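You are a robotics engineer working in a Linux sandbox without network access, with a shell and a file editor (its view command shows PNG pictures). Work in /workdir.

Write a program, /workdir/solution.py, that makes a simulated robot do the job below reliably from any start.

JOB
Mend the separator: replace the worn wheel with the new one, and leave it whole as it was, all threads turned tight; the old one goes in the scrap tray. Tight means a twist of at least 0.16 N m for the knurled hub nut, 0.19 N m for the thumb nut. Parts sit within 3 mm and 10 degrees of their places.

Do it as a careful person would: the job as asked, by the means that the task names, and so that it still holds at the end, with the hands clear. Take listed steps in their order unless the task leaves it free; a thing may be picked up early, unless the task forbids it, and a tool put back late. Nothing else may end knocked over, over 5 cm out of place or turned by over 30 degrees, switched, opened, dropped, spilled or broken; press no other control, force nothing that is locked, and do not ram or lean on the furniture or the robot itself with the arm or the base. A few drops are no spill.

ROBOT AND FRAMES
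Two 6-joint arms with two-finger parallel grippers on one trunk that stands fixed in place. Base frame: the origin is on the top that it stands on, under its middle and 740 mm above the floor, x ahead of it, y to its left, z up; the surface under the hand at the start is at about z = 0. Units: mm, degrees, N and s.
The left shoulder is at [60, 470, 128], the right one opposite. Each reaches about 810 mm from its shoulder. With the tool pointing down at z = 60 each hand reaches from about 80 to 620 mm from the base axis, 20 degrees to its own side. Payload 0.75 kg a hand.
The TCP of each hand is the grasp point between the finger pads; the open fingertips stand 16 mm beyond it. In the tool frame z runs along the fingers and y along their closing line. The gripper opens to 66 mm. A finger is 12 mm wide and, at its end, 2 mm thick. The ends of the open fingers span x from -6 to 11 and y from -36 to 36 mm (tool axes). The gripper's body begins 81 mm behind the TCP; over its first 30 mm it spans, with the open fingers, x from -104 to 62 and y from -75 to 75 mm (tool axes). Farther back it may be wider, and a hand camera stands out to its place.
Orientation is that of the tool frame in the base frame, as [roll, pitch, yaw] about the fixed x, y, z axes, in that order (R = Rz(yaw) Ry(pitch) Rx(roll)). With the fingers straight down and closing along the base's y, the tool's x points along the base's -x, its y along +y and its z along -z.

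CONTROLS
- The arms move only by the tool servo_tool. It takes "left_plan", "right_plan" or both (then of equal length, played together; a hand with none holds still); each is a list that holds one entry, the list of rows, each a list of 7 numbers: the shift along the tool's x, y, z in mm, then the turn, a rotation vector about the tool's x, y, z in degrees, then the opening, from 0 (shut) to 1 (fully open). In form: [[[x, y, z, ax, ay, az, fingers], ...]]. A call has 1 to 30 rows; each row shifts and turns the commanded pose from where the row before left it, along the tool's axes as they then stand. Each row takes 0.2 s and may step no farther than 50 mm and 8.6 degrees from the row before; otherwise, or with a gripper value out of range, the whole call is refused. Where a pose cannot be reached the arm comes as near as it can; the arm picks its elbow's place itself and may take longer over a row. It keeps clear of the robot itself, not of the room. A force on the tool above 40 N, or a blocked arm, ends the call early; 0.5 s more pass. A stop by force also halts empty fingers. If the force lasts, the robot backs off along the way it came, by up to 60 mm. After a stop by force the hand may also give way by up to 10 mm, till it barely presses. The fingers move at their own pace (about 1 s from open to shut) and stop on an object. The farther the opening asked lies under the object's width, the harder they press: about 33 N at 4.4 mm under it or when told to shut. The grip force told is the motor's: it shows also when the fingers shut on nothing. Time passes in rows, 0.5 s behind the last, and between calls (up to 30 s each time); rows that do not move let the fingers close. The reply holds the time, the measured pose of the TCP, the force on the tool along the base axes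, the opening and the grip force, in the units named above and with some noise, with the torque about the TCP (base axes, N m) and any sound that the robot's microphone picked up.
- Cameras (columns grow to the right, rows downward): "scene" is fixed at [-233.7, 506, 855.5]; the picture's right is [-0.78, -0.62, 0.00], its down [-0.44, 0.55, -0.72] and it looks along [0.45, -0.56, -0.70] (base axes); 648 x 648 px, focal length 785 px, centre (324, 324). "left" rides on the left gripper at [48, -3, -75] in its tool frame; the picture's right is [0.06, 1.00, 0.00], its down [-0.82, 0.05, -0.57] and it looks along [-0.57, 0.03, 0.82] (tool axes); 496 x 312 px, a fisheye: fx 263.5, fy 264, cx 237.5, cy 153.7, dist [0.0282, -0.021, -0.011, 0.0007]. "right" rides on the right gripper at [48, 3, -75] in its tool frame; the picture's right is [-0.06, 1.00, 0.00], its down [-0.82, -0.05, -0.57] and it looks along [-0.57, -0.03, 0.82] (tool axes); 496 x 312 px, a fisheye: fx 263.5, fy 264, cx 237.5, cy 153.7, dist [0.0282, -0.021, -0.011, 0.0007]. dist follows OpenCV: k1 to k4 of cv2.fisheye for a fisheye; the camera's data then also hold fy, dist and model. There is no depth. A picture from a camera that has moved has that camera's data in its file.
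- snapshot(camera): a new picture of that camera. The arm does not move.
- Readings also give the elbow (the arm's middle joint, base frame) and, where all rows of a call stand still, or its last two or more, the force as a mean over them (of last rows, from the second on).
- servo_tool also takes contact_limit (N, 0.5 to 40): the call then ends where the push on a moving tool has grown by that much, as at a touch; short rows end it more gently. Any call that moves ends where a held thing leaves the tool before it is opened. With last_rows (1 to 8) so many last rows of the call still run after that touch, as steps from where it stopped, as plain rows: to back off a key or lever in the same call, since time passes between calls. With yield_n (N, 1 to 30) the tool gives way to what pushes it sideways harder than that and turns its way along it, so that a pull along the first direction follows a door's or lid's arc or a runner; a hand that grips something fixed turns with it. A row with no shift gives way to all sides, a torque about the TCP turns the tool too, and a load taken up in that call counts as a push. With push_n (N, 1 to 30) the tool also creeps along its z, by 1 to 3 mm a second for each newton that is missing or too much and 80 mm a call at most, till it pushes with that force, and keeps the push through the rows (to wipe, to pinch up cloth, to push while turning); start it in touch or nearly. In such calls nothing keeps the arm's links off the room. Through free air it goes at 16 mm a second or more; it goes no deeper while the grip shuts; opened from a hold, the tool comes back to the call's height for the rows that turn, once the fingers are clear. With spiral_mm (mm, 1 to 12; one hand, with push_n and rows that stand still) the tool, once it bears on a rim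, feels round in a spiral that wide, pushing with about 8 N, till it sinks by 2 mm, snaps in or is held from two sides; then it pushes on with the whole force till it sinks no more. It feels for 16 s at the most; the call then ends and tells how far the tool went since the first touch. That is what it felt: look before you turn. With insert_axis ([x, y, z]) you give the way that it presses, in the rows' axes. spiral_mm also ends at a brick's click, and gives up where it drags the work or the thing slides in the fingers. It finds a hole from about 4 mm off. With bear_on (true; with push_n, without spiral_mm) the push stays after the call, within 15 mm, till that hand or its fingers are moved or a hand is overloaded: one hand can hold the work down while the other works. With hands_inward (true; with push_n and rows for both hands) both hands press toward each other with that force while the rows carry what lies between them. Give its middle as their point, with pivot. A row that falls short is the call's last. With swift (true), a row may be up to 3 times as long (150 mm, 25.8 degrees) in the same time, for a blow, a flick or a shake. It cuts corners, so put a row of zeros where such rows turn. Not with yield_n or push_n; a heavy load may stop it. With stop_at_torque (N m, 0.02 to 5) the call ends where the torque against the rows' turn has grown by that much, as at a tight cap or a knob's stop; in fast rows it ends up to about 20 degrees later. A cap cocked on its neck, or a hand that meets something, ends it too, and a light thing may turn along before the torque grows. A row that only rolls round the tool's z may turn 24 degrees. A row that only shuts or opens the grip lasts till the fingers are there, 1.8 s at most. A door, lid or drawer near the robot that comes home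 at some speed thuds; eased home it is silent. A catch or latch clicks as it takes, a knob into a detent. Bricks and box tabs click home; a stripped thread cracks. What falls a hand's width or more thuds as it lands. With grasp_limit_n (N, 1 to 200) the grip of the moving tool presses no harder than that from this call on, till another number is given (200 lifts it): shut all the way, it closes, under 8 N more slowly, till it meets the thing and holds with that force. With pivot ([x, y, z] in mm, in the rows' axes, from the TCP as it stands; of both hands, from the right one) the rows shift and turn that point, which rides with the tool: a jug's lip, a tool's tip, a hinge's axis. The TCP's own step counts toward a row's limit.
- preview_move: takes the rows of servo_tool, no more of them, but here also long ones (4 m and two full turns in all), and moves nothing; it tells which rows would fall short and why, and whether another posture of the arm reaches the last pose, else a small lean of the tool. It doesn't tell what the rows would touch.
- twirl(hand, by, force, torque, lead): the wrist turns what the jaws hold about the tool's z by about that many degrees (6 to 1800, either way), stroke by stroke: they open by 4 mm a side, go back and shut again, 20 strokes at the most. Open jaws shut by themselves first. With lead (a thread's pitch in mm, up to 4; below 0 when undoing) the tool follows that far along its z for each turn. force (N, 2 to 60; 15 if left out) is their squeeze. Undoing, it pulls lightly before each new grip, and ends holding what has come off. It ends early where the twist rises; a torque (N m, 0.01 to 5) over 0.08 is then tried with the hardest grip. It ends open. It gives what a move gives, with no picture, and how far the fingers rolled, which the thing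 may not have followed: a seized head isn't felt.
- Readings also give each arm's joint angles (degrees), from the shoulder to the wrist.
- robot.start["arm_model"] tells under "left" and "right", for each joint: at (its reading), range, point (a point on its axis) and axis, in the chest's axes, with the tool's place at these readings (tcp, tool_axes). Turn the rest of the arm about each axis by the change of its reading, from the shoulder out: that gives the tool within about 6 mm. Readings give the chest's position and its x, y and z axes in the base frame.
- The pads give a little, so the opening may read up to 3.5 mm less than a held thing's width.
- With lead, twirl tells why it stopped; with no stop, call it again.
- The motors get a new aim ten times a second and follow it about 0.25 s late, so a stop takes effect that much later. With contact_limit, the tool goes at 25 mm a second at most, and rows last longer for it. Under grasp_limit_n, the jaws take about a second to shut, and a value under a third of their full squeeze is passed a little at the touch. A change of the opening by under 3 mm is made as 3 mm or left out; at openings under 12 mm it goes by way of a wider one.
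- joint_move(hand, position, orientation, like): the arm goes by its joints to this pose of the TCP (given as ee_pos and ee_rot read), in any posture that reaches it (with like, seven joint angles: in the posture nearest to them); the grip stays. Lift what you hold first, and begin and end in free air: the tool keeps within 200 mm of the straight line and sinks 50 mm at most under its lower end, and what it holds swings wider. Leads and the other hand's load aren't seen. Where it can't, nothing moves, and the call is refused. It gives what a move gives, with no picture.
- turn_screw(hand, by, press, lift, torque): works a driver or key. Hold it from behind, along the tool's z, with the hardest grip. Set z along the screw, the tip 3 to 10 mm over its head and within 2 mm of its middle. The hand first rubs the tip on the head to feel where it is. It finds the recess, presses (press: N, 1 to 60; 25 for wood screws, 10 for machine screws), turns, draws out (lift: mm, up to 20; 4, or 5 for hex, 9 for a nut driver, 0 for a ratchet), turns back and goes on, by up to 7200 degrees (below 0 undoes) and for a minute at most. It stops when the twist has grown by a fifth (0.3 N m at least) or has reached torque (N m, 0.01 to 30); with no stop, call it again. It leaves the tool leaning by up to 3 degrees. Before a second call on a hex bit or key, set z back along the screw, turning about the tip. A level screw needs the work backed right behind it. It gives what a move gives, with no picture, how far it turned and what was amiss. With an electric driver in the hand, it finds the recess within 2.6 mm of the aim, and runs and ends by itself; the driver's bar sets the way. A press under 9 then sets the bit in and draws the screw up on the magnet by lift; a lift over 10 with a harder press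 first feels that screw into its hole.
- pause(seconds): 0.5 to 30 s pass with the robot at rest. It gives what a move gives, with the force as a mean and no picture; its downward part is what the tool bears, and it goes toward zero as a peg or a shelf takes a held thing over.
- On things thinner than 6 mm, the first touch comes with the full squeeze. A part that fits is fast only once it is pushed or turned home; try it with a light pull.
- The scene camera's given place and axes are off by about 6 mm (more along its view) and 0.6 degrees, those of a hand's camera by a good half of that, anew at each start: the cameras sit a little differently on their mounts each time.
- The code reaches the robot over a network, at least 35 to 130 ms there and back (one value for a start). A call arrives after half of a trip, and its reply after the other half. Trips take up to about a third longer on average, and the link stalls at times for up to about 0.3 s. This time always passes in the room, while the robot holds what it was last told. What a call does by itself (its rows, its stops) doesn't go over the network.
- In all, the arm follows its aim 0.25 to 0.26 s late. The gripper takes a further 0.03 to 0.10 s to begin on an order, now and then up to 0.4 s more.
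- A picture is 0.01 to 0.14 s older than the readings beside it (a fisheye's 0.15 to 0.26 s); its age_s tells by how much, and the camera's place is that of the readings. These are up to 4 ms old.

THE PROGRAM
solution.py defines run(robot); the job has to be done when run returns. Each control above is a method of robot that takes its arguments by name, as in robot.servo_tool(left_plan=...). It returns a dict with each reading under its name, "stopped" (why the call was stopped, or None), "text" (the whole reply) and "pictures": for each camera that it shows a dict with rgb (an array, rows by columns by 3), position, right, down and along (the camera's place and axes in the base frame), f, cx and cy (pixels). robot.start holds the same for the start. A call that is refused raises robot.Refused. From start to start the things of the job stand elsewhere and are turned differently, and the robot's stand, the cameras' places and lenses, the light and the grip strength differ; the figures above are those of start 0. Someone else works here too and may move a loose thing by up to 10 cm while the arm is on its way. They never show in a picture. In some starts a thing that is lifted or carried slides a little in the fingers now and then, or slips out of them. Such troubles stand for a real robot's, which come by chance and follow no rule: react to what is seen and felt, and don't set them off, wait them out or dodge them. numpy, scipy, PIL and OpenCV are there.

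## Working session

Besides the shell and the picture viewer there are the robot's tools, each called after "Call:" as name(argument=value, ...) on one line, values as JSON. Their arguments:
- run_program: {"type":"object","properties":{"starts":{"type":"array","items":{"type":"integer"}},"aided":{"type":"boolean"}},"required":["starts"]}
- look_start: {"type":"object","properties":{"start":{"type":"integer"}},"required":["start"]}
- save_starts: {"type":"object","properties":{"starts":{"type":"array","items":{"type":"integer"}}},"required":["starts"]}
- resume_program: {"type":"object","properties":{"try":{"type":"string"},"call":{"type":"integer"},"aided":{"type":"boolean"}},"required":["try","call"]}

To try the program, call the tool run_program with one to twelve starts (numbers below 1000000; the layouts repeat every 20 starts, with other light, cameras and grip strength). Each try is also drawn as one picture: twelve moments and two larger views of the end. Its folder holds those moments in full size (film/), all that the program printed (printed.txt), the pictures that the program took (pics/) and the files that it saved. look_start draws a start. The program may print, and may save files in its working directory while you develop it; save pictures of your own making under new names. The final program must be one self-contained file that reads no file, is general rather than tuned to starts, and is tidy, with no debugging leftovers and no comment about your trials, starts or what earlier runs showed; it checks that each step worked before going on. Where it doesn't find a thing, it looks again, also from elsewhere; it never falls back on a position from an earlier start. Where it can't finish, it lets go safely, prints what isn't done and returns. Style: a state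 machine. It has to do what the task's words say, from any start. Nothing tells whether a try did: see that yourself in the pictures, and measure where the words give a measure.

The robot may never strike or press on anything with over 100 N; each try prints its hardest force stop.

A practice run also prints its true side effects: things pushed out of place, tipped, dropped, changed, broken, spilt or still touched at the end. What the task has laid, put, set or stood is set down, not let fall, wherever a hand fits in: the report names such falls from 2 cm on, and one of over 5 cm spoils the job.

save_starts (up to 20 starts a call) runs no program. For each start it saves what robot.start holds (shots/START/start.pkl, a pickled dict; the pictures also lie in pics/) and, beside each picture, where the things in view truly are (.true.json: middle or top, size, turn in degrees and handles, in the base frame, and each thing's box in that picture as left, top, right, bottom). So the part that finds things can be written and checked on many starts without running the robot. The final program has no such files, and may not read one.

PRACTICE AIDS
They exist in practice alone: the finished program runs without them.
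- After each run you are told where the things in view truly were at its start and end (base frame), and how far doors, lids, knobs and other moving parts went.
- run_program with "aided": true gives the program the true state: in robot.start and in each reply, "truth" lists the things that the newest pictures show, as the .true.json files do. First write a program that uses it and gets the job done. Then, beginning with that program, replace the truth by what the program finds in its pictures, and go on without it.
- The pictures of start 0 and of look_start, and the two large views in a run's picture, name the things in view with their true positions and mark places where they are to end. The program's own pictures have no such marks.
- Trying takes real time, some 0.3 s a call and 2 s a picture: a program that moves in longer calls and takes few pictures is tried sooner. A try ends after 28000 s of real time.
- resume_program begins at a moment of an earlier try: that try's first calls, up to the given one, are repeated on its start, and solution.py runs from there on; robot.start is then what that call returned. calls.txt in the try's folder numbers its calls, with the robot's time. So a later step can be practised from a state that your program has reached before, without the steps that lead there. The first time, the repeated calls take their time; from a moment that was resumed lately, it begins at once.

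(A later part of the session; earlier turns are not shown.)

Call:
run_program(starts=[0,1,2,3,5,6,9,11,13,15,16,18], aided=true)

```text
start 0: the program ran to its end; ended at 976 s after 432 calls; force stops 0; side effects: none; picture: runs/012_start0/film.png
truly, at the start (base frame, mm): new wheel middle [160.0, -38.0, 11.0], turned -178.0 degrees; spacer collar middle [280.0, 60.0, 78.0], turned -90.0 degrees; wheel guard middle [280.0, 60.0, 125.0], turned -90.0 degrees; thumb nut middle [280.0, 112.0, 125.0], turned -90.0 degrees; thumb nut middle [280.0, 8.0, 125.0], turned -90.0 degrees; worn wheel middle [280.0, 60.0, 61.0], turned -90.0 degrees; scrap tray top [290.0, 320.0, 3.0], turned -90.0 degrees; scrap tray middle [290.0, 320.0, 15.0], turned -90.0 degrees; leaflet middle [493.0, 24.0, 133.0], turned -87.0 degrees
truly, at the end (base frame, mm): new wheel middle [280.0, 60.0, 61.0], turned -88.0 degrees; spacer collar middle [280.0, 60.0, 78.0], turned -90.0 degrees; wheel guard middle [279.0, 60.0, 125.0], turned -90.0 degrees; thumb nut middle [181.0, 100.0, 8.0], turned 133.0 degrees; thumb nut middle [280.0, 8.0, 125.0], turned 126.0 degrees; worn wheel middle [287.0, 317.0, 15.0], turned -29.0 degrees; scrap tray top [290.0, 320.0, 3.0], turned -90.0 degrees; scrap tray middle [290.0, 320.0, 15.0], turned -90.0 degrees
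1.,100.]z0y133t0 T[280.,8.]z117y126t0 
== fetch [left thumb nut] call 408 t 857 cpu 86
   sight [410] left left thumb nut -> [181.3,99.5,-0.2,0.,0.] T[181.,100.]z0y133t0 T[280.,8.]z117y126t0 sup 0.85 d[0.,-0.,-0.,0.1,0.1,0.] | col[50.8,13.5]
   lower [412] tcp [184.,98.4,43.] w 147 op 37.1 F [-1.1,1.1,2.7] Mz -0.03 STOP err [2.6,-1.6,20.7,-0.7,-0.6,0.6]
fetch: the fingers met something above the left thumb nut
== recover [left thumb nut] call 412 t 877 cpu 87
== find [left thumb nut] call 413 t 880 cpu 87
   likely [415] left thumb nut -> [(np.float64(1.67), '[182.9,99.5,-0.,-0.,0.]'), (np.float64(1.53), '[182.5,99.6,18.2,-0.,175.5]'), (np.float64(1.19), '[188.6,96.1,3.4,148.,39.3]')] T[181.,100.]z0y133t0 T[280.,8.]z117y126t0 
   likely [417] left thumb nut -> [(np.float64(1.68), '[182.6,99.4,-0.1,0.,0.]'), (np.float64(1.5), '[181.7,99.4,18.9,-0.,173.3]'), (np.float64(1.1), '[187.3,93.4,3.2,127.9,45.3]')] T[181.,100.]z0y133t0 T[280.,8.]z117y126t0 
== fetch [left thumb nut] call 417 t 901 cpu 112
   sight [419] left left thumb nut -> [181.1,100.4,-0.5,-0.,0.] T[181.,100.]z0y133t0 T[280.,8.]z117y126t0 sup 0.94 d[-0.5,0.,-0.4,0.,0.2,-0.] | col[45.3,11.5]
   lower [421] tcp [182.3,97.,43.6] w -18 op 37.1 F [0.2,0.2,3.5] Mz -0.01 STOP err [1.2,-2.9,21.6,-0.6,-0.4,0.]
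fetch: the fingers met something above the left thumb nut
== recover [left thumb nut] call 421 t 921 cpu 113
== find [left thumb nut] call 422 t 924 cpu 113
   likely [424] left thumb nut -> [(np.float64(1.67), '[182.9,99.6,-0.1,0.,0.]'), (np.float64(1.53), '[182.7,99.7,18.1,-0.,175.9]'), (np.float64(1.13), '[177.7,95.8,3.9,38.,35.4]')] T[181.,100.]z0y133t0 T[280.,8.]z117y126t0 
   likely [426] left thumb nut -> [(np.float64(1.66), '[182.3,99.8,-0.3,0.,0.]'), (np.float64(1.51), '[181.5,99.7,18.8,0.1,173.8]'), (np.float64(1.19), '[186.2,97.5,3.6,149.4,27.6]')] T[181.,100.]z0y133t0 T[280.,8.]z117y126t0 
== fetch [left thumb nut] call 426 t 945 cpu 143
   sight [428] left left thumb nut -> [181.1,100.,-0.6,-0.,0.] T[181.,100.]z0y133t0 T[280.,8.]z117y126t0 sup 0.91 d[-0.1,0.2,-0.3,-0.,0.1,-0.] | col[43.9,11.7]
   lower [430] tcp [182.3,97.9,43.1] w -17 op 37.1 F [0.,-0.4,3.8] Mz -0.04 STOP err [1.2,-1.5,21.3,-0.8,-0.7,0.8]
fetch: the fingers met something above the left thumb nut
== finish [left thumb nut] call 430 t 968 cpu 144
Not done: the left thumb nut isn't on its seat.
drags [2.,6.,3.,-3.,1.,0.,0.,-1.,1.,2.,1.,-1.,-2.,-1.,0.,2.,4.,0.,-1.,4.,1.,-1.,-4.,5.,2.,1.,5.,-1.,3.,-1.] END t 976.4 cpu 145

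start 1: the program ran to its end; ended at 1179 s after 566 calls; force stops 0; side effects: none; picture: runs/012_start1/film.png
truly, at the start (base frame, mm): new wheel middle [105.0, 2.0, 11.0], turned 92.0 degrees; spacer collar middle [330.0, 60.0, 78.0], turned -90.0 degrees; wheel guard middle [330.0, 60.0, 125.0], turned -90.0 degrees; knurled hub nut middle [330.0, 60.0, 91.0], turned -90.0 degrees; thumb nut middle [330.0, 112.0, 125.0], turned -90.0 degrees; thumb nut middle [330.0, 8.0, 125.0], turned -90.0 degrees; worn wheel middle [330.0, 60.0, 61.0], turned -90.0 degrees; scrap tray top [340.0, 320.0, 3.0], turned -90.0 degrees; scrap tray middle [340.0, 320.0, 15.0], turned -90.0 degrees; leaflet middle [520.0, -7.0, 133.0], turned -80.0 degrees
truly, at the end (base frame, mm): new wheel middle [330.0, 60.0, 61.0], turned -89.0 degrees; spacer collar middle [330.0, 60.0, 78.0], turned -90.0 degrees; wheel guard middle [329.0, 61.0, 124.0], turned -90.0 degrees; knurled hub nut middle [330.0, 60.0, 91.0], turned -173.0 degrees; thumb nut middle [330.0, 112.0, 125.0], turned 179.0 degrees; thumb nut middle [330.0, 8.0, 125.0], turned 32.0 degrees; worn wheel middle [338.0, 318.0, 15.0], turned -23.0 degrees; scrap tray top [340.0, 320.0, 3.0], turned -90.0 degrees; scrap tray middle [340.0, 320.0, 15.0], turned -90.0 degrees; grip housing middle [390.0, 730.0, 53.0], turned -90.0 degrees; clamp ring middle [285.0, 710.0, 7.0], turned -90.0 degrees
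077 cpu 89
   shut [519] tcp [324.2,110.1,145.7] w 164 op 24.7 F [-1.3,2.1,-0.1] Mz 0.03 sq 12.9
   roll -330 [520] tcp [324.2,110.,145.5] w -165 op 24.7 F [-1.,1.3,0.1] Mz 0.06
   shut [524] tcp [323.9,111.1,143.4] w 165 op 24.7 F [0.,-1.2,1.6] Mz -0.01 sq 11.4
   roll -330 [525] tcp [323.1,110.7,143.] w -165 op 24.7 F [0.,-0.8,-0.3] Mz 0.03
   shut [528] tcp [323.4,111.8,142.4] w 165 op 24.7 F [-0.2,-0.7,0.8] Mz -0.05 sq 11.8
   roll -330 [529] tcp [322.5,111.,141.6] w -165 op 24.7 F [1.8,-1.2,0.1] Mz 0.05
   shut [535] tcp [324.2,110.7,141.3] w 164 op 24.7 F [1.7,-1.2,3.5] Mz 0.02 sq 13.2
   roll -330 [536] tcp [323.4,110.3,140.4] w -166 op 24.7 F [2.8,-2.9,-0.1] Mz 0.01
   shut [541] tcp [323.8,111.2,141.1] w 164 op 24.7 F [-1.3,1.2,0.1] Mz 0.03 sq 13.3
   roll -330 [542] tcp [323.3,110.6,140.8] w -165 op 24.7 F [-1.,2.,0.2] Mz 0.05
   shut [546] tcp [324.3,109.8,140.6] w 165 op 24.7 F [0.4,-2.5,-0.1] Mz -0.03 sq 11.6
   roll -330 [547] tcp [324.3,110.3,140.3] w -32 op 24.7 F [-0.8,1.4,1.6] Mz -0.16 STOP
   shut [551] tcp [324.8,108.8,139.9] w -0 op 24.4 F [0.4,-1.,3.1] Mz -0.01 sq 33.2
   roll -6 [552] tcp [324.7,108.7,139.8] w -5 op 24.2 F [-1.1,-1.,5.2] Mz 0.10
   roll -6 [553] tcp [324.9,108.3,140.] w -11 op 24.2 F [0.5,-0.9,3.9] Mz 0.19
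   roll -3 [554] tcp [324.8,108.2,140.] w -14 op 24.2 F [1.5,-2.8,5.4] Mz 0.24
   roll -2 [555] tcp [324.7,108.3,139.9] w -16 op 24.2 F [2.1,-1.6,1.3] Mz 0.30
   roll -2 [556] tcp [324.7,108.3,140.] w -18 op 24.2 F [0.8,-2.9,4.1] Mz 0.23
   roll -2 [557] tcp [324.6,108.5,140.] w -20 op 24.2 F [-0.7,-1.,1.] Mz 0.32
   roll -2 [558] tcp [324.5,108.5,140.] w -22 op 24.2 F [-0.3,-1.7,2.3] Mz 0.28
   roll -2 [559] tcp [324.5,108.4,139.9] w -24 op 24.2 F [1.5,-1.5,4.3] Mz 0.37
== check_seated [left thumb nut] call 561 t 1168 cpu 89
   seated left thumb nut -> -0.7675439031830962 T[330.,112.]z117y179t0 T[330.,8.]z117y32t0 sup 0.99 d[0.1,-0.3,-0.8,0.2,0.2,-0.]
== inspect [left thumb nut] call 562 t 1168 cpu 90
   sight [564] left scrap tray -> [334.7,318.4,2.4,-0.,0.] T[340.,320.]z0y-90t0 sup 0.91 d[0.8,-0.9,-0.6,-0.,-0.8,0.2] | col[43.3,11.9]
   sight [564] left worn wheel -> [333.3,316.2,4.5,59.2,0.] T[338.,318.]z4y-23t0 sup 0.92 d[0.6,0.3,0.1,-0.1,-0.1,-0.] | col[50.6,62.8]
   note worn wheel scrapped
== finish [left thumb nut] call 564 t 1173 cpu 90
The separator is mended.
drags [3.,-2.,0.,0.,-2.,-1.,0.,1.,-2.,3.,0.,1.,3.,1.,1.,-1.,3.,1.,1.,3.,2.,-0.,-1.,1.,4.,-1.,6.,-3.,2.,-3.,1.,2.,-1.,2.,3.,1.] END t 1178.7 cpu 91

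start 2: the program ran to its end; ended at 1160 s after 521 calls; force stops 0; side effects: none; picture: runs/012_start2/film.png
truly, at the start (base frame, mm): new wheel middle [147.0, 7.0, 11.0], turned -55.0 degrees; wheel guard middle [330.0, 60.0, 125.0], turned -90.0 degrees; thumb nut middle [330.0, 112.0, 125.0], turned -90.0 degrees; thumb nut middle [330.0, 8.0, 125.0], turned -90.0 degrees; worn wheel middle [330.0, 60.0, 61.0], turned -90.0 degrees; scrap tray top [340.0, 320.0, 3.0], turned -90.0 degrees; leaflet middle [545.0, -63.0, 133.0], turned -103.0 degrees; scrap tray middle [340.0, 320.0, 15.0], turned -90.0 degrees
truly, at the end (base frame, mm): new wheel middle [330.0, 60.0, 61.0], turned -88.0 degrees; spacer collar middle [330.0, 60.0, 78.0], turned -112.0 degrees; wheel guard middle [330.0, 60.0, 125.0], turned -90.0 degrees; knurled hub nut middle [330.0, 60.0, 91.0], turned 33.0 degrees; thumb nut middle [231.0, 99.0, 8.0], turned 136.0 degrees; thumb nut middle [330.0, 8.0, 125.0], turned 138.0 degrees; worn wheel middle [340.0, 317.0, 15.0], turned -23.0 degrees; scrap tray top [340.0, 320.0, 3.0], turned -90.0 degrees; scrap tray middle [340.0, 320.0, 15.0], turned -90.0 degrees; grip housing middle [390.0, 730.0, 53.0], turned -90.0 degrees; clamp ring middle [285.0, 710.0, 7.0], turned -90.0 degrees
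231.,99.]z0y136t0 T[330.,8.]z117y138t0 
== fetch [left thumb nut] call 496 t 1027 cpu 118
   sight [498] left left thumb nut -> [229.6,95.5,-0.6,-0.,0.] T[231.,99.]z0y136t0 T[330.,8.]z117y138t0 sup 0.83 d[0.6,0.1,-0.3,0.1,0.,-0.] | col[55.3,15.9]
   lower [500] tcp [234.,95.6,43.5] w 141 op 37.8 F [0.8,-0.3,1.6] Mz -0.04 STOP err [4.3,-0.5,21.6,-0.8,-0.9,0.9]
fetch: the fingers met something above the left thumb nut
== recover [left thumb nut] call 500 t 1048 cpu 119
== find [left thumb nut] call 501 t 1052 cpu 119
   likely [503] left thumb nut -> [(np.float64(1.65), '[230.4,95.,-0.1,0.,0.]'), (np.float64(1.46), '[230.4,95.2,17.6,-0.,176.3]'), (np.float64(1.17), '[225.3,91.,4.2,38.5,36.1]')] T[231.,99.]z0y136t0 T[330.,8.]z117y138t0 
   likely [505] left thumb nut -> [(np.float64(1.64), '[230.1,95.3,-0.4,0.,0.]'), (np.float64(1.47), '[229.3,95.2,18.4,0.,173.6]'), (np.float64(1.05), '[233.6,89.7,3.3,126.6,38.2]')] T[231.,99.]z0y136t0 T[330.,8.]z117y138t0 
== fetch [left thumb nut] call 505 t 1072 cpu 145
   sight [507] left left thumb nut -> [229.3,95.7,-0.6,0.,0.] T[231.,99.]z0y136t0 T[330.,8.]z117y138t0 sup 0.85 d[0.3,0.4,-0.2,0.1,0.1,0.] | col[54.6,15.9]
   lower [510] tcp [231.2,95.2,42.9] w 141 op 37.8 F [-0.6,-0.1,0.7] Mz -0.09 STOP err [1.7,-1.1,21.,-1.1,-1.3,0.5]
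fetch: the fingers met something above the left thumb nut
== recover [left thumb nut] call 510 t 1097 cpu 146
== find [left thumb nut] call 511 t 1100 cpu 146
   likely [513] left thumb nut -> [(np.float64(1.65), '[230.8,95.1,-0.1,0.,0.]'), (np.float64(1.48), '[230.6,95.2,18.,-0.,175.9]'), (np.float64(1.15), '[234.7,89.6,3.3,126.9,39.6]')] T[231.,99.]z0y136t0 T[330.,8.]z117y138t0 
   likely [515] left thumb nut -> [(np.float64(1.64), '[230.5,95.5,-0.3,0.,0.]'), (np.float64(1.45), '[229.5,95.5,18.9,0.,173.2]'), (np.float64(1.08), '[235.8,96.2,3.9,-168.5,33.9]')] T[231.,99.]z0y136t0 T[330.,8.]z117y138t0 
== fetch [left thumb nut] call 515 t 1125 cpu 181
   sight [517] left left thumb nut -> [229.6,95.6,-0.5,0.,0.] T[231.,99.]z0y136t0 T[330.,8.]z117y138t0 sup 0.83 d[0.2,0.,-0.3,0.,0.1,0.] | col[54.9,15.1]
   lower [519] tcp [231.9,93.1,43.9] w 141 op 37.8 F [0.8,-1.2,2.2] Mz -0.07 STOP err [2.2,-3.,21.9,-1.,-0.7,0.2]
fetch: the fingers met something above the left thumb nut
== finish [left thumb nut] call 519 t 1152 cpu 182
Not done: the left thumb nut isn't on its seat.
drags [2.,-2.,1.,1.,6.,-1.,4.,4.,4.,7.,2.,3.,1.,5.,-3.,7.,2.,1.,-1.,1.,4.,3.,4.,3.,1.,-0.,2.,2.,1.,2.] END t 1160.3 cpu 183

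start 3: the program ran to its end; ended at 1003 s after 460 calls; force stops 0; side effects: none; picture: runs/012_start3/film.png
truly, at the start (base frame, mm): new wheel middle [163.0, 59.0, 11.0], turned 120.0 degrees; spacer collar middle [330.0, 60.0, 78.0], turned -90.0 degrees; wheel guard middle [330.0, 60.0, 125.0], turned -90.0 degrees; knurled hub nut middle [330.0, 60.0, 91.0], turned -90.0 degrees; thumb nut middle [330.0, 112.0, 125.0], turned -90.0 degrees; thumb nut middle [330.0, 8.0, 125.0], turned -90.0 degrees; worn wheel middle [330.0, 60.0, 61.0], turned -90.0 degrees; scrap tray top [340.0, 320.0, 3.0], turned -90.0 degrees; scrap tray middle [340.0, 320.0, 15.0], turned -90.0 degrees; leaflet middle [620.0, 167.0, 133.0], turned -88.0 degrees
truly, at the end (base frame, mm): new wheel middle [330.0, 60.0, 61.0], turned -88.0 degrees; spacer collar middle [330.0, 60.0, 78.0], turned -89.0 degrees; wheel guard middle [330.0, 60.0, 125.0], turned -91.0 degrees; knurled hub nut middle [330.0, 60.0, 91.0], turned 107.0 degrees; thumb nut middle [230.0, 100.0, 8.0], turned 135.0 degrees; thumb nut middle [330.0, 8.0, 125.0], turned 153.0 degrees; worn wheel middle [337.0, 319.0, 15.0], turned -24.0 degrees; scrap tray top [340.0, 320.0, 3.0], turned -90.0 degrees; scrap tray middle [340.0, 320.0, 15.0], turned -90.0 degrees; grip housing middle [390.0, 730.0, 53.0], turned -90.0 degrees; clamp ring middle [285.0, 710.0, 7.0], turned -90.0 degrees
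.7,32.5]')] T[230.,100.]z0y135t0 T[330.,8.]z117y153t0 
== fetch [left thumb nut] call 434 t 879 cpu 81
   sight [436] left left thumb nut -> [231.,95.7,-0.3,0.,0.] T[230.,100.]z0y135t0 T[330.,8.]z117y153t0 sup 0.82 d[0.3,-0.3,0.,0.1,0.,-0.] | col[48.2,13.9]
   lower [439] tcp [234.1,94.9,42.9] w 141 op 36.9 F [-0.7,0.,2.] Mz -0.02 STOP err [2.9,-1.4,20.7,-1.1,-1.2,0.8]
fetch: the fingers met something above the left thumb nut
== recover [left thumb nut] call 439 t 900 cpu 82
== find [left thumb nut] call 440 t 904 cpu 82
   likely [442] left thumb nut -> [(np.float64(1.65), '[231.9,95.8,-0.,-0.,0.]'), (np.float64(1.46), '[231.7,95.9,17.9,-0.,176.1]'), (np.float64(1.2), '[237.,95.6,4.1,179.4,30.8]')] T[230.,100.]z0y135t0 T[330.,8.]z117y153t0 
   likely [444] left thumb nut -> [(np.float64(1.64), '[231.4,96.,-0.4,0.,0.]'), (np.float64(1.49), '[230.8,96.,18.7,-0.,174.5]'), (np.float64(1.05), '[226.5,92.1,3.9,39.8,34.3]')] T[230.,100.]z0y135t0 T[330.,8.]z117y153t0 
== fetch [left thumb nut] call 444 t 924 cpu 108
   sight [446] left left thumb nut -> [231.,96.,-0.4,0.,0.] T[230.,100.]z0y135t0 T[330.,8.]z117y153t0 sup 0.87 d[-0.5,0.,-0.,0.1,0.1,0.] | col[49.,14.]
   lower [449] tcp [233.7,94.1,43.4] w 140 op 36.9 F [-1.,0.4,1.2] Mz -0.04 STOP err [2.5,-2.5,21.3,-1.2,-1.,0.1]
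fetch: the fingers met something above the left thumb nut
== recover [left thumb nut] call 449 t 947 cpu 109
== find [left thumb nut] call 450 t 950 cpu 109
   likely [452] left thumb nut -> [(np.float64(1.64), '[232.,95.6,-0.,0.,0.]'), (np.float64(1.5), '[231.8,95.6,17.9,-0.,175.8]'), (np.float64(1.16), '[236.6,92.6,3.3,147.3,31.3]')] T[230.,100.]z0y135t0 T[330.,8.]z117y153t0 
   likely [454] left thumb nut -> [(np.float64(1.66), '[231.8,95.8,-0.2,0.,0.]'), (np.float64(1.5), '[231.1,95.9,18.8,-0.,174.8]'), (np.float64(1.06), '[228.1,101.,4.,-57.8,35.6]')] T[230.,100.]z0y135t0 T[330.,8.]z117y153t0 
== fetch [left thumb nut] call 454 t 972 cpu 137
   sight [456] left left thumb nut -> [231.1,95.8,-0.4,0.,0.] T[230.,100.]z0y135t0 T[330.,8.]z117y153t0 sup 0.87 d[0.4,-0.,-0.1,0.1,0.1,0.] | col[47.3,13.7]
   lower [458] tcp [231.7,93.3,43.7] w 141 op 36.9 F [-0.1,0.3,1.1] Mz -0.07 STOP err [0.5,-3.1,21.6,-0.8,-0.7,0.6]
fetch: the fingers met something above the left thumb nut
== finish [left thumb nut] call 458 t 995 cpu 138
Not done: the left thumb nut isn't on its seat.
drags [2.,-2.,0.,1.,2.,0.,1.,-2.,3.,2.,0.,5.,2.,3.,-1.,2.,0.,2.,3.,2.,2.,-1.,-2.,3.,-3.,1.,3.,5.,3.,3.] END t 1003.1 cpu 139

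start 5: the program ran to its end; ended at 1156 s after 549 calls; force stops 1, the hardest at 51 N; side effects: none; picture: runs/012_start5/film.png
truly, at the start (base frame, mm): new wheel middle [263.0, -109.0, 11.0], turned 111.0 degrees; spacer collar middle [230.0, 60.0, 78.0], turned -90.0 degrees; wheel guard middle [230.0, 60.0, 125.0], turned -90.0 degrees; thumb nut middle [230.0, 112.0, 125.0], turned -90.0 degrees; thumb nut middle [230.0, 8.0, 125.0], turned -90.0 degrees; worn wheel middle [230.0, 60.0, 61.0], turned -90.0 degrees; scrap tray top [240.0, 320.0, 3.0], turned -90.0 degrees; scrap tray middle [240.0, 320.0, 15.0], turned -90.0 degrees; leaflet middle [482.0, 100.0, 133.0], turned -81.0 degrees
truly, at the end (base frame, mm): new wheel middle [230.0, 60.0, 61.0], turned -92.0 degrees; spacer collar middle [230.0, 60.0, 78.0], turned -95.0 degrees; wheel guard middle [248.0, 63.0, 124.0], turned -71.0 degrees; knurled hub nut middle [230.0, 60.0, 91.0], turned 163.0 degrees; thumb nut middle [230.0, 112.0, 125.0], turned 143.0 degrees; thumb nut middle [230.0, 8.0, 125.0], turned 122.0 degrees; worn wheel middle [237.0, 317.0, 15.0], turned -30.0 degrees; scrap tray top [240.0, 320.0, 3.0], turned -90.0 degrees; scrap tray middle [240.0, 320.0, 15.0], turned -90.0 degrees; grip housing middle [290.0, 730.0, 53.0], turned -90.0 degrees; clamp ring middle [185.0, 710.0, 7.0], turned -90.0 degrees; leaflet middle [482.0, 100.0, 133.0], turned -81.0 degrees
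F [2.7,-6.3,7.8] Mz 0.06
== screw_down [left thumb nut] call 497 t 1052 cpu 116
   shut [503] tcp [230.5,107.6,145.9] w 164 op 25.2 F [-1.8,3.4,-0.3] Mz -0.03 sq 11.5
   roll -330 [504] tcp [230.2,107.4,145.4] w -165 op 25.2 F [-1.4,3.,0.3] Mz 0.06
   shut [509] tcp [230.6,107.9,144.2] w 164 op 25.2 F [1.7,-3.3,1.8] Mz -0.03 sq 12.0
   roll -330 [510] tcp [230.4,107.6,143.2] w -165 op 25.2 F [2.1,-3.6,1.] Mz 0.03
   shut [514] tcp [230.5,107.7,143.8] w 165 op 25.2 F [0.,0.6,0.2] Mz -0.04 sq 12.4
   roll -330 [515] tcp [230.1,107.6,143.] w -164 op 25.2 F [0.8,1.5,-0.2] Mz 0.05
   shut [519] tcp [230.1,109.4,140.4] w 165 op 25.2 F [1.2,-1.2,2.1] Mz -0.01 sq 11.9
   roll -330 [520] tcp [230.3,107.8,139.5] w -165 op 24.5 F [2.9,-3.9,0.8] Mz 0.07
   shut [525] tcp [230.3,108.3,141.3] w 164 op 24.8 F [-1.3,2.5,-0.8] Mz 0.06 sq 12.4
   roll -330 [526] tcp [229.9,107.8,141.] w -165 op 24.8 F [-0.1,0.,-0.3] Mz 0.06
   shut [530] tcp [230.6,107.9,140.] w 165 op 24.8 F [1.5,-0.9,-0.1] Mz -0.11 sq 12.0
   roll -330 [531] tcp [229.4,107.3,139.4] w -115 op 24.8 F [0.4,-2.2,-0.1] Mz -0.16 STOP
   shut [535] tcp [230.9,106.3,139.9] w 1 op 24.1 F [-1.4,1.1,-0.5] Mz 0.03 sq 33.0
   roll -6 [536] tcp [230.8,106.2,139.8] w -5 op 24.1 F [-1.3,0.1,0.9] Mz 0.16
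   roll -4 [537] tcp [230.8,106.2,139.8] w -9 op 24.1 F [-0.6,0.7,-0.3] Mz 0.17
   roll -4 [538] tcp [230.7,106.2,139.8] w -12 op 24.1 F [0.5,-0.9,-0.1] Mz 0.25
   roll -2 [539] tcp [230.7,106.2,139.8] w -14 op 24.1 F [-2.,1.5,-0.6] Mz 0.24
   roll -2 [540] tcp [230.7,106.1,139.8] w -16 op 24.1 F [-0.8,-0.3,0.] Mz 0.27
   roll -2 [541] tcp [230.7,106.1,139.8] w -19 op 24.1 F [-1.1,0.9,0.8] Mz 0.36
   roll -2 [542] tcp [230.7,106.1,139.8] w -20 op 24.1 F [-2.5,0.5,0.6] Mz 0.33
== check_seated [left thumb nut] call 544 t 1145 cpu 116
   seated left thumb nut -> 0.018348283488421657 T[230.,112.]z117y143t0 T[230.,8.]z117y122t0 sup 0.92 d[0.1,-0.1,0.,0.1,0.6,-0.]
== inspect [left thumb nut] call 545 t 1145 cpu 116
   sight [547] left scrap tray -> [242.9,314.7,3.2,-0.5,0.] T[240.,320.]z0y-90t0 sup 0.90 d[1.1,-1.2,0.2,-0.,-0.7,0.3] | col[38.,12.]
   sight [547] left worn wheel -> [240.3,312.3,5.4,59.9,0.] T[237.,317.]z4y-30t0 sup 0.90 d[-0.2,-0.1,0.1,-0.2,-0.3,-0.] | col[45.4,65.4]
   note worn wheel scrapped
== finish [left thumb nut] call 547 t 1151 cpu 117
The separator is mended.
drags [3.,3.,3.,3.,1.,2.,-1.,0.,1.,-3.,-1.,4.,-2.,2.,0.,5.,1.,3.,5.,1.,1.,1.,3.,6.,6.,3.,2.,3.,2.,4.,6.,-0.,3.,1.,-0.,3.,4.] END t 1155.7 cpu 117

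start 6: the program ran to its end; ended at 1017 s after 507 calls; force stops 1, the hardest at 46 N; side effects: none; picture: runs/012_start6/film.png
truly, at the start (base frame, mm): new wheel middle [219.0, 29.0, 11.0], turned 80.0 degrees; spacer collar middle [330.0, 60.0, 78.0], turned -90.0 degrees; wheel guard middle [330.0, 60.0, 125.0], turned -90.0 degrees; knurled hub nut middle [330.0, 60.0, 91.0], turned -90.0 degrees; thumb nut middle [330.0, 112.0, 125.0], turned -90.0 degrees; thumb nut middle [330.0, 8.0, 125.0], turned -90.0 degrees; worn wheel middle [330.0, 60.0, 61.0], turned -90.0 degrees; scrap tray top [340.0, 320.0, 3.0], turned -90.0 degrees; scrap tray middle [340.0, 320.0, 15.0], turned -90.0 degrees
truly, at the end (base frame, mm): new wheel middle [330.0, 60.0, 61.0], turned -90.0 degrees; spacer collar middle [330.0, 60.0, 78.0], turned -90.0 degrees; wheel guard middle [348.0, 63.0, 125.0], turned -71.0 degrees; knurled hub nut middle [330.0, 60.0, 91.0], turned 175.0 degrees; thumb nut middle [330.0, 112.0, 125.0], turned 164.0 degrees; thumb nut middle [330.0, 8.0, 125.0], turned 136.0 degrees; worn wheel middle [337.0, 318.0, 15.0], turned -24.0 degrees; scrap tray top [340.0, 320.0, 3.0], turned -90.0 degrees; scrap tray middle [340.0, 320.0, 15.0], turned -90.0 degrees; clamp ring middle [285.0, 710.0, 7.0], turned -90.0 degrees; grip housing middle [390.0, 730.0, 53.0], turned -90.0 degrees
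2.1,-5.9,-6.3] Mz 0.05
   nudge [0,0,2] [458] tcp [340.1,119.6,143.6] w -164 op 24.4 F [2.3,-5.9,-11.3] Mz 0.08
   nudge [0.,0.,-12.5] [459] tcp [340.1,119.7,143.5] w -164 op 24.4 F [0.,-1.5,9.3] Mz 0.04
== screw_down [left thumb nut] call 459 t 926 cpu 62
   shut [464] tcp [341.,119.2,145.] w 164 op 25.0 F [-1.2,2.6,-0.1] Mz 0.02 sq 11.3
   roll -330 [465] tcp [341.,119.1,144.7] w -165 op 24.7 F [-1.9,1.8,-0.6] Mz 0.04
   shut [470] tcp [340.5,119.7,143.6] w 164 op 25.0 F [0.5,-0.4,-0.4] Mz 0.03 sq 11.7
   roll -330 [471] tcp [340.3,119.3,143.2] w -166 op 24.7 F [1.7,0.5,-3.6] Mz 0.08
   shut [476] tcp [340.9,119.5,142.7] w 164 op 24.7 F [3.5,-1.7,1.5] Mz 0.07 sq 12.6
   roll -330 [477] tcp [340.5,119.2,141.5] w -165 op 24.7 F [3.6,-1.8,0.4] Mz 0.07
   shut [482] tcp [340.5,119.9,141.4] w 164 op 24.7 F [-0.8,1.2,-0.4] Mz 0.03 sq 12.5
   roll -330 [483] tcp [339.9,119.4,140.5] w -166 op 24.7 F [0.,0.9,-1.2] Mz 0.07
   shut [486] tcp [340.7,119.1,142.] w 165 op 24.6 F [1.8,-0.1,-0.1] Mz 0.03 sq 12.6
   roll -330 [487] tcp [340.8,119.2,141.2] w -164 op 24.6 F [0.,-0.5,0.4] Mz 0.07
   shut [491] tcp [341.,119.,139.2] w 165 op 24.6 F [2.3,-2.9,-1.] Mz 0.08 sq 12.8
   roll -330 [492] tcp [340.6,120.9,138.9] w -25 op 24.8 F [-2.3,4.3,0.8] Mz -0.31 STOP
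   shut [495] tcp [340.7,119.2,138.8] w 0 op 24.1 F [-1.5,0.5,0.] Mz 0.00 sq 32.9
   roll -6 [496] tcp [340.8,119.1,138.7] w -5 op 24.2 F [-2.4,0.5,-0.5] Mz 0.24
   roll -2 [497] tcp [340.8,119.1,138.7] w -6 op 24.2 F [-1.7,1.3,-0.7] Mz 0.31
   roll -2 [498] tcp [340.7,119.2,138.8] w -9 op 24.2 F [-0.5,0.5,-0.1] Mz 0.30
   roll -2 [499] tcp [340.7,119.3,138.8] w -11 op 24.2 F [-1.6,0.9,-0.6] Mz 0.33
   roll -2 [500] tcp [340.7,119.3,138.8] w -13 op 24.2 F [-1.8,0.8,0.] Mz 0.40
== check_seated [left thumb nut] call 502 t 1008 cpu 63
   seated left thumb nut -> -0.1991628390679807 T[330.,112.]z117y164t0 T[330.,8.]z117y136t0 sup 0.97 d[0.1,-0.1,-0.2,-0.1,0.4,-0.]
== inspect [left thumb nut] call 503 t 1008 cpu 63
   sight [505] left scrap tray -> [345.6,326.2,2.4,0.9,0.] T[340.,320.]z0y-90t0 sup 0.90 d[0.7,-2.6,-0.6,-0.1,-0.4,0.] | col[41.7,10.7]
   sight [505] left worn wheel -> [343.4,324.1,4.6,60.7,0.] T[337.,318.]z4y-24t0 sup 0.94 d[-0.4,-0.3,-0.1,-0.1,0.1,-0.] | col[49.6,63.6]
   note worn wheel scrapped
== finish [left thumb nut] call 505 t 1012 cpu 63
The separator is mended.
drags [0.,1.,2.,5.,5.,5.,6.,2.,4.,3.,0.,4.,-2.,3.,5.,-2.,2.,1.,4.,2.,2.,1.,5.,3.,3.,1.,2.,4.,4.,2.,1.,2.,5.,1.,-0.] END t 1017.0 cpu 64

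start 9: the program ran to its end; ended at 330 s after 157 calls; force stops 0; side effects: sep nut2 is still touched; picture: runs/012_start9/film.png
truly, at the start (base frame, mm): new wheel middle [204.0, -112.0, 11.0], turned 33.0 degrees; spacer collar middle [330.0, 60.0, 78.0], turned -90.0 degrees; wheel guard middle [330.0, 60.0, 125.0], turned -90.0 degrees; knurled hub nut middle [330.0, 60.0, 91.0], turned -90.0 degrees; thumb nut middle [330.0, 112.0, 125.0], turned -90.0 degrees; thumb nut middle [330.0, 8.0, 125.0], turned -90.0 degrees; worn wheel middle [330.0, 60.0, 61.0], turned -90.0 degrees; scrap tray top [340.0, 320.0, 3.0], turned -90.0 degrees; scrap tray middle [340.0, 320.0, 15.0], turned -90.0 degrees; leaflet middle [582.0, 166.0, 133.0], turned -96.0 degrees
truly, at the end (base frame, mm): new wheel middle [212.0, 61.0, 11.0], turned 145.0 degrees; spacer collar middle [330.0, 60.0, 78.0], turned -90.0 degrees; wheel guard middle [330.0, 60.0, 125.0], turned -90.0 degrees; knurled hub nut middle [330.0, 60.0, 91.0], turned -90.0 degrees; thumb nut middle [233.0, 143.0, 8.0], turned 132.0 degrees; thumb nut middle [292.0, 434.0, 261.0], turned -46.0 degrees; worn wheel middle [330.0, 60.0, 61.0], turned -90.0 degrees; scrap tray top [340.0, 320.0, 3.0], turned -90.0 degrees; scrap tray middle [340.0, 320.0, 15.0], turned -90.0 degrees; leaflet middle [582.0, 166.0, 133.0], turned -96.0 degrees
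24.0 F [-1.4,2.6,0.5] Mz 0.07 sq 33.1
   roll 330 [119] tcp [335.9,12.1,142.] w 165 op 24.0 F [-0.5,2.,1.5] Mz -0.06
   shut [126] tcp [335.9,12.4,139.4] w -164 op 24.2 F [0.7,-3.8,0.] Mz -0.02 sq 32.7
   roll 330 [127] tcp [336.,12.3,140.5] w 165 op 24.0 F [-0.5,0.2,-0.4] Mz -0.07
   shut [131] tcp [335.9,12.5,144.8] w -164 op 24.0 F [-0.4,-0.8,0.5] Mz 0.05 sq 32.4
   roll 330 [132] tcp [335.7,12.6,145.5] w 165 op 24.0 F [-3.2,4.4,0.8] Mz -0.05
   shut [137] tcp [336.,12.7,146.2] w -164 op 24.2 F [-2.1,2.1,1.3] Mz -0.04 sq 32.6
   roll 330 [138] tcp [336.,12.7,147.2] w 165 op 24.0 F [0.3,-0.3,2.9] Mz -0.06
   nudge [0.,0.,4.5] [139] tcp [336.,12.7,147.2] w 165 op 24.0 F [-2.,1.1,-10.] Mz -0.05
   nudge [0,0,2] [140] tcp [336.,12.8,147.2] w 165 op 24.0 F [-2.8,1.9,-13.7] Mz -0.01
   nudge [0.,0.,-6.5] [141] tcp [336.,12.6,147.2] w 165 op 24.0 F [1.7,-2.3,3.5] Mz -0.07
   shut [148] tcp [335.3,13.,139.3] w -164 op 24.4 F [3.2,-6.,0.3] Mz 0.02 sq 32.6
   roll 330 [149] tcp [335.9,13.2,140.6] w 165 op 24.0 F [0.4,-3.3,0.3] Mz -0.03
   nudge [0.,0.,4.5] [150] tcp [334.6,15.1,145.8] w 166 op 24.0 F [-1.4,1.5,-1.2] Mz -0.01
== draw_off [right thumb nut] call 150 t 311 cpu 44
== park [right thumb nut] call 151 t 313 cpu 44
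   spot [296.,204.9,0.,-15.8,0.] rest [296.,204.9,0.,-15.8,0.]
park: there is no clear way to [296. 205.  40.]
== recover [right thumb nut] call 151 t 313 cpu 45
== park [right thumb nut] call 152 t 315 cpu 45
   spot [296.,204.9,0.,-15.8,0.] rest [296.,204.9,0.,-15.8,0.]
park: there is no clear way to [296. 205.  40.]
== recover [right thumb nut] call 152 t 315 cpu 46
== park [right thumb nut] call 153 t 317 cpu 46
   spot [296.,204.9,0.,-15.8,0.] rest [296.,204.9,0.,-15.8,0.]
park: there is no clear way to [296. 205.  40.]
== recover [right thumb nut] call 153 t 317 cpu 47
== park [right thumb nut] call 154 t 319 cpu 47
   spot [296.,204.9,0.,-15.8,0.] rest [296.,204.9,0.,-15.8,0.]
park: there is no clear way to [296. 205.  40.]
== finish [right thumb nut] call 154 t 319 cpu 47
== recover [right thumb nut] call 154 t 319 cpu 47
== park [right thumb nut] call 155 t 321 cpu 48
   spot [296.,204.9,0.,-15.8,0.] rest [296.,204.9,0.,-15.8,0.]
finish: there is no clear way to [296. 205.  40.]
Not done: the worn wheel isn't in the scrap tray; the new wheel isn't on its seat; the hub nut hasn't been turned tight; the right thumb nut isn't on its seat; the left thumb nut isn't on its seat.
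drags [1.,1.,4.,5.,0.,0.,0.,5.,0.,1.,3.,1.] END t 330.0 cpu 49

start 11: the program ran to its end; ended at 1083 s after 542 calls; force stops 0; side effects: none; picture: runs/012_start11/film.png
truly, at the start (base frame, mm): new wheel middle [379.0, -141.0, 11.0], turned -127.0 degrees; wheel guard middle [330.0, 60.0, 125.0], turned -90.0 degrees; thumb nut middle [330.0, 112.0, 125.0], turned -90.0 degrees; thumb nut middle [330.0, 8.0, 125.0], turned -90.0 degrees; worn wheel middle [330.0, 60.0, 61.0], turned -90.0 degrees; scrap tray top [340.0, 320.0, 3.0], turned -90.0 degrees; scrap tray middle [340.0, 320.0, 15.0], turned -90.0 degrees; leaflet middle [581.0, 58.0, 133.0], turned -88.0 degrees
truly, at the end (base frame, mm): new wheel middle [330.0, 60.0, 61.0], turned -88.0 degrees; spacer collar middle [330.0, 60.0, 78.0], turned -89.0 degrees; wheel guard middle [329.0, 61.0, 124.0], turned -90.0 degrees; thumb nut middle [330.0, 112.0, 125.0], turned 162.0 degrees; thumb nut middle [330.0, 8.0, 125.0], turned 167.0 degrees; worn wheel middle [339.0, 317.0, 15.0], turned -29.0 degrees; scrap tray top [340.0, 320.0, 3.0], turned -90.0 degrees; scrap tray middle [340.0, 320.0, 15.0], turned -90.0 degrees; grip housing middle [390.0, 730.0, 53.0], turned -90.0 degrees; clamp ring middle [285.0, 710.0, 7.0], turned -90.0 degrees
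p [336.3,117.2,139.4] w -164 op 24.6 F [1.7,-1.3,0.2] Mz 0.09
   shut [515] tcp [337.3,116.2,139.] w -1 op 24.8 F [-2.7,2.1,0.6] Mz -0.09 sq 33.0
   roll -6 [516] tcp [337.2,116.2,139.] w -6 op 24.8 F [-2.,2.1,-0.7] Mz 0.07
   roll -6 [517] tcp [337.1,116.1,139.] w -12 op 24.8 F [-2.2,1.7,0.1] Mz 0.08
   roll -6 [518] tcp [337.,116.1,139.] w -18 op 24.8 F [-3.6,1.6,0.] Mz 0.10
   roll -6 [519] tcp [336.9,116.,139.] w -23 op 24.8 F [-1.3,1.,-0.2] Mz 0.13
   roll -5 [520] tcp [336.8,116.,139.] w -28 op 24.8 F [-2.7,1.2,-0.1] Mz 0.08
   roll -6 [521] tcp [336.7,115.8,139.2] w -34 op 24.8 F [-2.9,2.,0.4] Mz 0.13
   roll -5 [522] tcp [336.6,115.9,139.2] w -39 op 24.8 F [-2.4,0.4,0.6] Mz 0.16
   roll -4 [523] tcp [336.6,115.8,139.2] w -43 op 24.8 F [-2.8,0.8,0.5] Mz 0.15
   roll -4 [524] tcp [336.5,115.9,139.1] w -47 op 24.8 F [-4.,2.7,0.5] Mz 0.25
   roll -2 [525] tcp [336.4,115.8,139.2] w -49 op 24.8 F [-3.3,2.,0.3] Mz 0.24
   roll -2 [526] tcp [336.4,115.7,139.1] w -51 op 24.8 F [-3.5,4.6,0.6] Mz 0.23
   roll -2 [527] tcp [336.3,115.5,139.1] w -53 op 24.8 F [-4.1,2.4,-0.6] Mz 0.27
   roll -2 [528] tcp [336.1,115.2,139.2] w -55 op 24.6 F [-3.4,2.8,-0.3] Mz 0.20
   roll -3 [529] tcp [335.9,114.8,139.2] w -58 op 24.5 F [-4.3,3.3,-0.2] Mz 0.17
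   roll -4 [530] tcp [335.5,114.5,139.2] w -62 op 24.4 F [-3.,0.6,0.3] Mz 0.21
   roll -3 [531] tcp [335.2,114.2,139.3] w -64 op 24.4 F [-2.9,1.3,-0.2] Mz 0.28
   roll -2 [532] tcp [335.1,114.3,139.3] w -66 op 24.4 F [-2.8,0.6,-0.3] Mz 0.30
   roll -2 [533] tcp [335.,114.3,139.3] w -68 op 24.4 F [-3.6,0.8,-0.2] Mz 0.29
   roll -2 [534] tcp [334.8,114.2,139.1] w -70 op 24.4 F [-3.7,0.6,0.1] Mz 0.33
   roll -2 [535] tcp [334.6,114.1,139.1] w -72 op 24.4 F [-5.3,2.8,-0.7] Mz 0.35
== check_seated [left thumb nut] call 537 t 1071 cpu 69
   seated left thumb nut -> -0.13444377484184145 T[330.,112.]z117y162t0 T[330.,8.]z117y167t0 sup 0.96 d[-0.3,-0.2,-0.1,0.4,0.1,-0.]
== inspect [left thumb nut] call 538 t 1071 cpu 69
   sight [540] left scrap tray -> [344.2,325.1,1.5,0.6,0.] T[340.,320.]z0y-90t0 sup 0.89 d[1.1,-0.7,-1.5,-0.2,-0.7,0.4] | col[42.1,12.3]
   sight [540] left worn wheel -> [343.9,321.8,4.2,59.5,0.] T[339.,317.]z4y-29t0 sup 0.90 d[0.5,-0.,-0.5,-0.4,0.1,0.] | col[46.8,66.7]
   note worn wheel scrapped
== finish [left thumb nut] call 540 t 1078 cpu 70
The separator is mended.
drags [2.,4.,5.,4.,-1.,-2.,3.,-1.,4.,2.,7.,4.,0.,4.,1.,-2.,6.,2.,3.,3.,4.,-0.,1.,1.,5.,4.,-0.,5.,6.,-2.,3.,4.,4.,7.,3.,-0.,4.] END t 1083.3 cpu 70

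start 13: the program ran to its end; ended at 130 s after 48 calls; force stops 0; side effects: none; picture: runs/012_start13/film.png
truly, at the start (base frame, mm): new wheel middle [377.0, -129.0, 11.0], turned 119.0 degrees; spacer collar middle [280.0, 60.0, 78.0], turned -90.0 degrees; wheel guard middle [280.0, 60.0, 125.0], turned -90.0 degrees; knurled hub nut middle [280.0, 60.0, 91.0], turned -90.0 degrees; thumb nut middle [280.0, 112.0, 125.0], turned -90.0 degrees; thumb nut middle [280.0, 8.0, 125.0], turned -90.0 degrees; worn wheel middle [280.0, 60.0, 61.0], turned -90.0 degrees; scrap tray top [290.0, 320.0, 3.0], turned -90.0 degrees; scrap tray middle [290.0, 320.0, 15.0], turned -90.0 degrees
truly, at the end (base frame, mm): new wheel middle [126.0, 139.0, 11.0], turned 68.0 degrees; spacer collar middle [280.0, 60.0, 78.0], turned -90.0 degrees; wheel guard middle [280.0, 60.0, 125.0], turned -90.0 degrees; knurled hub nut middle [280.0, 60.0, 91.0], turned -90.0 degrees; thumb nut middle [280.0, 112.0, 125.0], turned -90.0 degrees; thumb nut middle [280.0, 8.0, 125.0], turned -90.0 degrees; worn wheel middle [280.0, 60.0, 61.0], turned -90.0 degrees; scrap tray top [290.0, 320.0, 3.0], turned -90.0 degrees; scrap tray middle [290.0, 320.0, 15.0], turned -90.0 degrees; grip housing middle [340.0, 730.0, 53.0], turned -90.0 degrees; clamp ring middle [235.0, 710.0, 7.0], turned -90.0 degrees
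   likely [25] new wheel -> [(np.float64(1.63), '[382.7,-131.6,0.2,-147.1,0.]')] T[377.,-129.]z0y119t0 
   note new wheel astray
== fetch [new wheel] call 25 t 70 cpu 29
   sight [27] right new wheel -> [381.1,-132.8,1.4,-151.3,0.] T[377.,-129.]z0y119t0 sup 0.89 d[0.1,0.4,1.3,0.2,-0.8,0.1] | sup 0.89 d[-0.2,-0.1,-0.1,0.,-0.,0.7] | col[82.6,109.9]
   note new wheel astray
   lower [29] tcp [382.4,-141.7,29.6] w -139 op 41.7 F [-2.4,-5.3,7.5] Mz -0.08 err [1.2,-1.8,1.,0.,-0.2,-0.3]
   settle [33] err [0.5,0.3,0.8,0.4,-0.2,0.1]
   shut [34] tcp [380.6,-139.1,29.6] w -138 op 28.9 F [0.1,-1.4,7.7] Mz 0.08 sq 33.0
== park [new wheel] call 35 t 88 cpu 31
   spot [127.6,142.1,0.,166.3,0.] rest [127.6,142.1,0.,166.3,0.]
park: the right hand can't reach [247.  -6. 185.]
== recover [new wheel] call 35 t 88 cpu 36
== park [new wheel] call 36 t 96 cpu 36
   spot [127.6,142.1,0.,166.3,0.] rest [127.6,142.1,0.,166.3,0.]
park: the right hand can't reach [123. 138. 185.]
== recover [new wheel] call 36 t 96 cpu 40
== park [new wheel] call 37 t 104 cpu 40
   spot [127.6,142.1,0.,166.3,0.] rest [127.6,142.1,0.,166.3,0.]
   grip [40] True off [-4.6,-0.,29.1] at [132.1,139.4,9.8,158.8,2.5] T[126.,138.]z11y69t2 sup 0.79 d[-0.4,-0.4,-0.8,1.,-1.,-0.1] | sup 0.80 d[-0.4,-0.5,-0.7,0.7,-0.8,-0.1]
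   lower [41] tcp [128.,137.1,26.8] w 141 op 27.3 F [0.1,0.5,0.5] Mz 0.03 load [132.4,140.7,-2.1] STOP err [4.9,-0.6,4.7,-0.7,-0.6,-0.5]
   sight [44] right new wheel -> [132.2,141.3,-2.3,158.,0.] T[126.,139.]z0y68t0 sup 0.88 d[0.3,0.5,-1.9,-0.3,-0.7,-0.] | sup 0.80 d[-0.2,0.1,-0.4,-0.,-0.,-0.8] | col[72.1,105.1]
== unscrew [left thumb nut] call 44 t 124 cpu 44
unscrew: the right hand can't reach [117. 126. 220.]
== recover [left thumb nut] call 44 t 124 cpu 44
== unscrew [left thumb nut] call 45 t 126 cpu 44
unscrew: the right hand can't reach [117. 126. 220.]
== recover [left thumb nut] call 45 t 126 cpu 44
== unscrew [left thumb nut] call 46 t 128 cpu 45
unscrew: the right hand can't reach [117. 126. 220.]
== recover [left thumb nut] call 46 t 128 cpu 45
== unscrew [left thumb nut] call 47 t 129 cpu 45
unscrew: the right hand can't reach [117. 126. 220.]
== finish [left thumb nut] call 47 t 129 cpu 45
finish: the right hand can't reach [117. 126. 220.]
Not done: the worn wheel isn't in the scrap tray; the new wheel isn't on its seat; the hub nut hasn't been turned tight; the right thumb nut hasn't been turned tight; the left thumb nut hasn't been turned tight.
drags [] END t 130.2 cpu 45

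start 15: the program ran to its end; ended at 1049 s after 510 calls; force stops 0; side effects: none; picture: runs/012_start15/film.png
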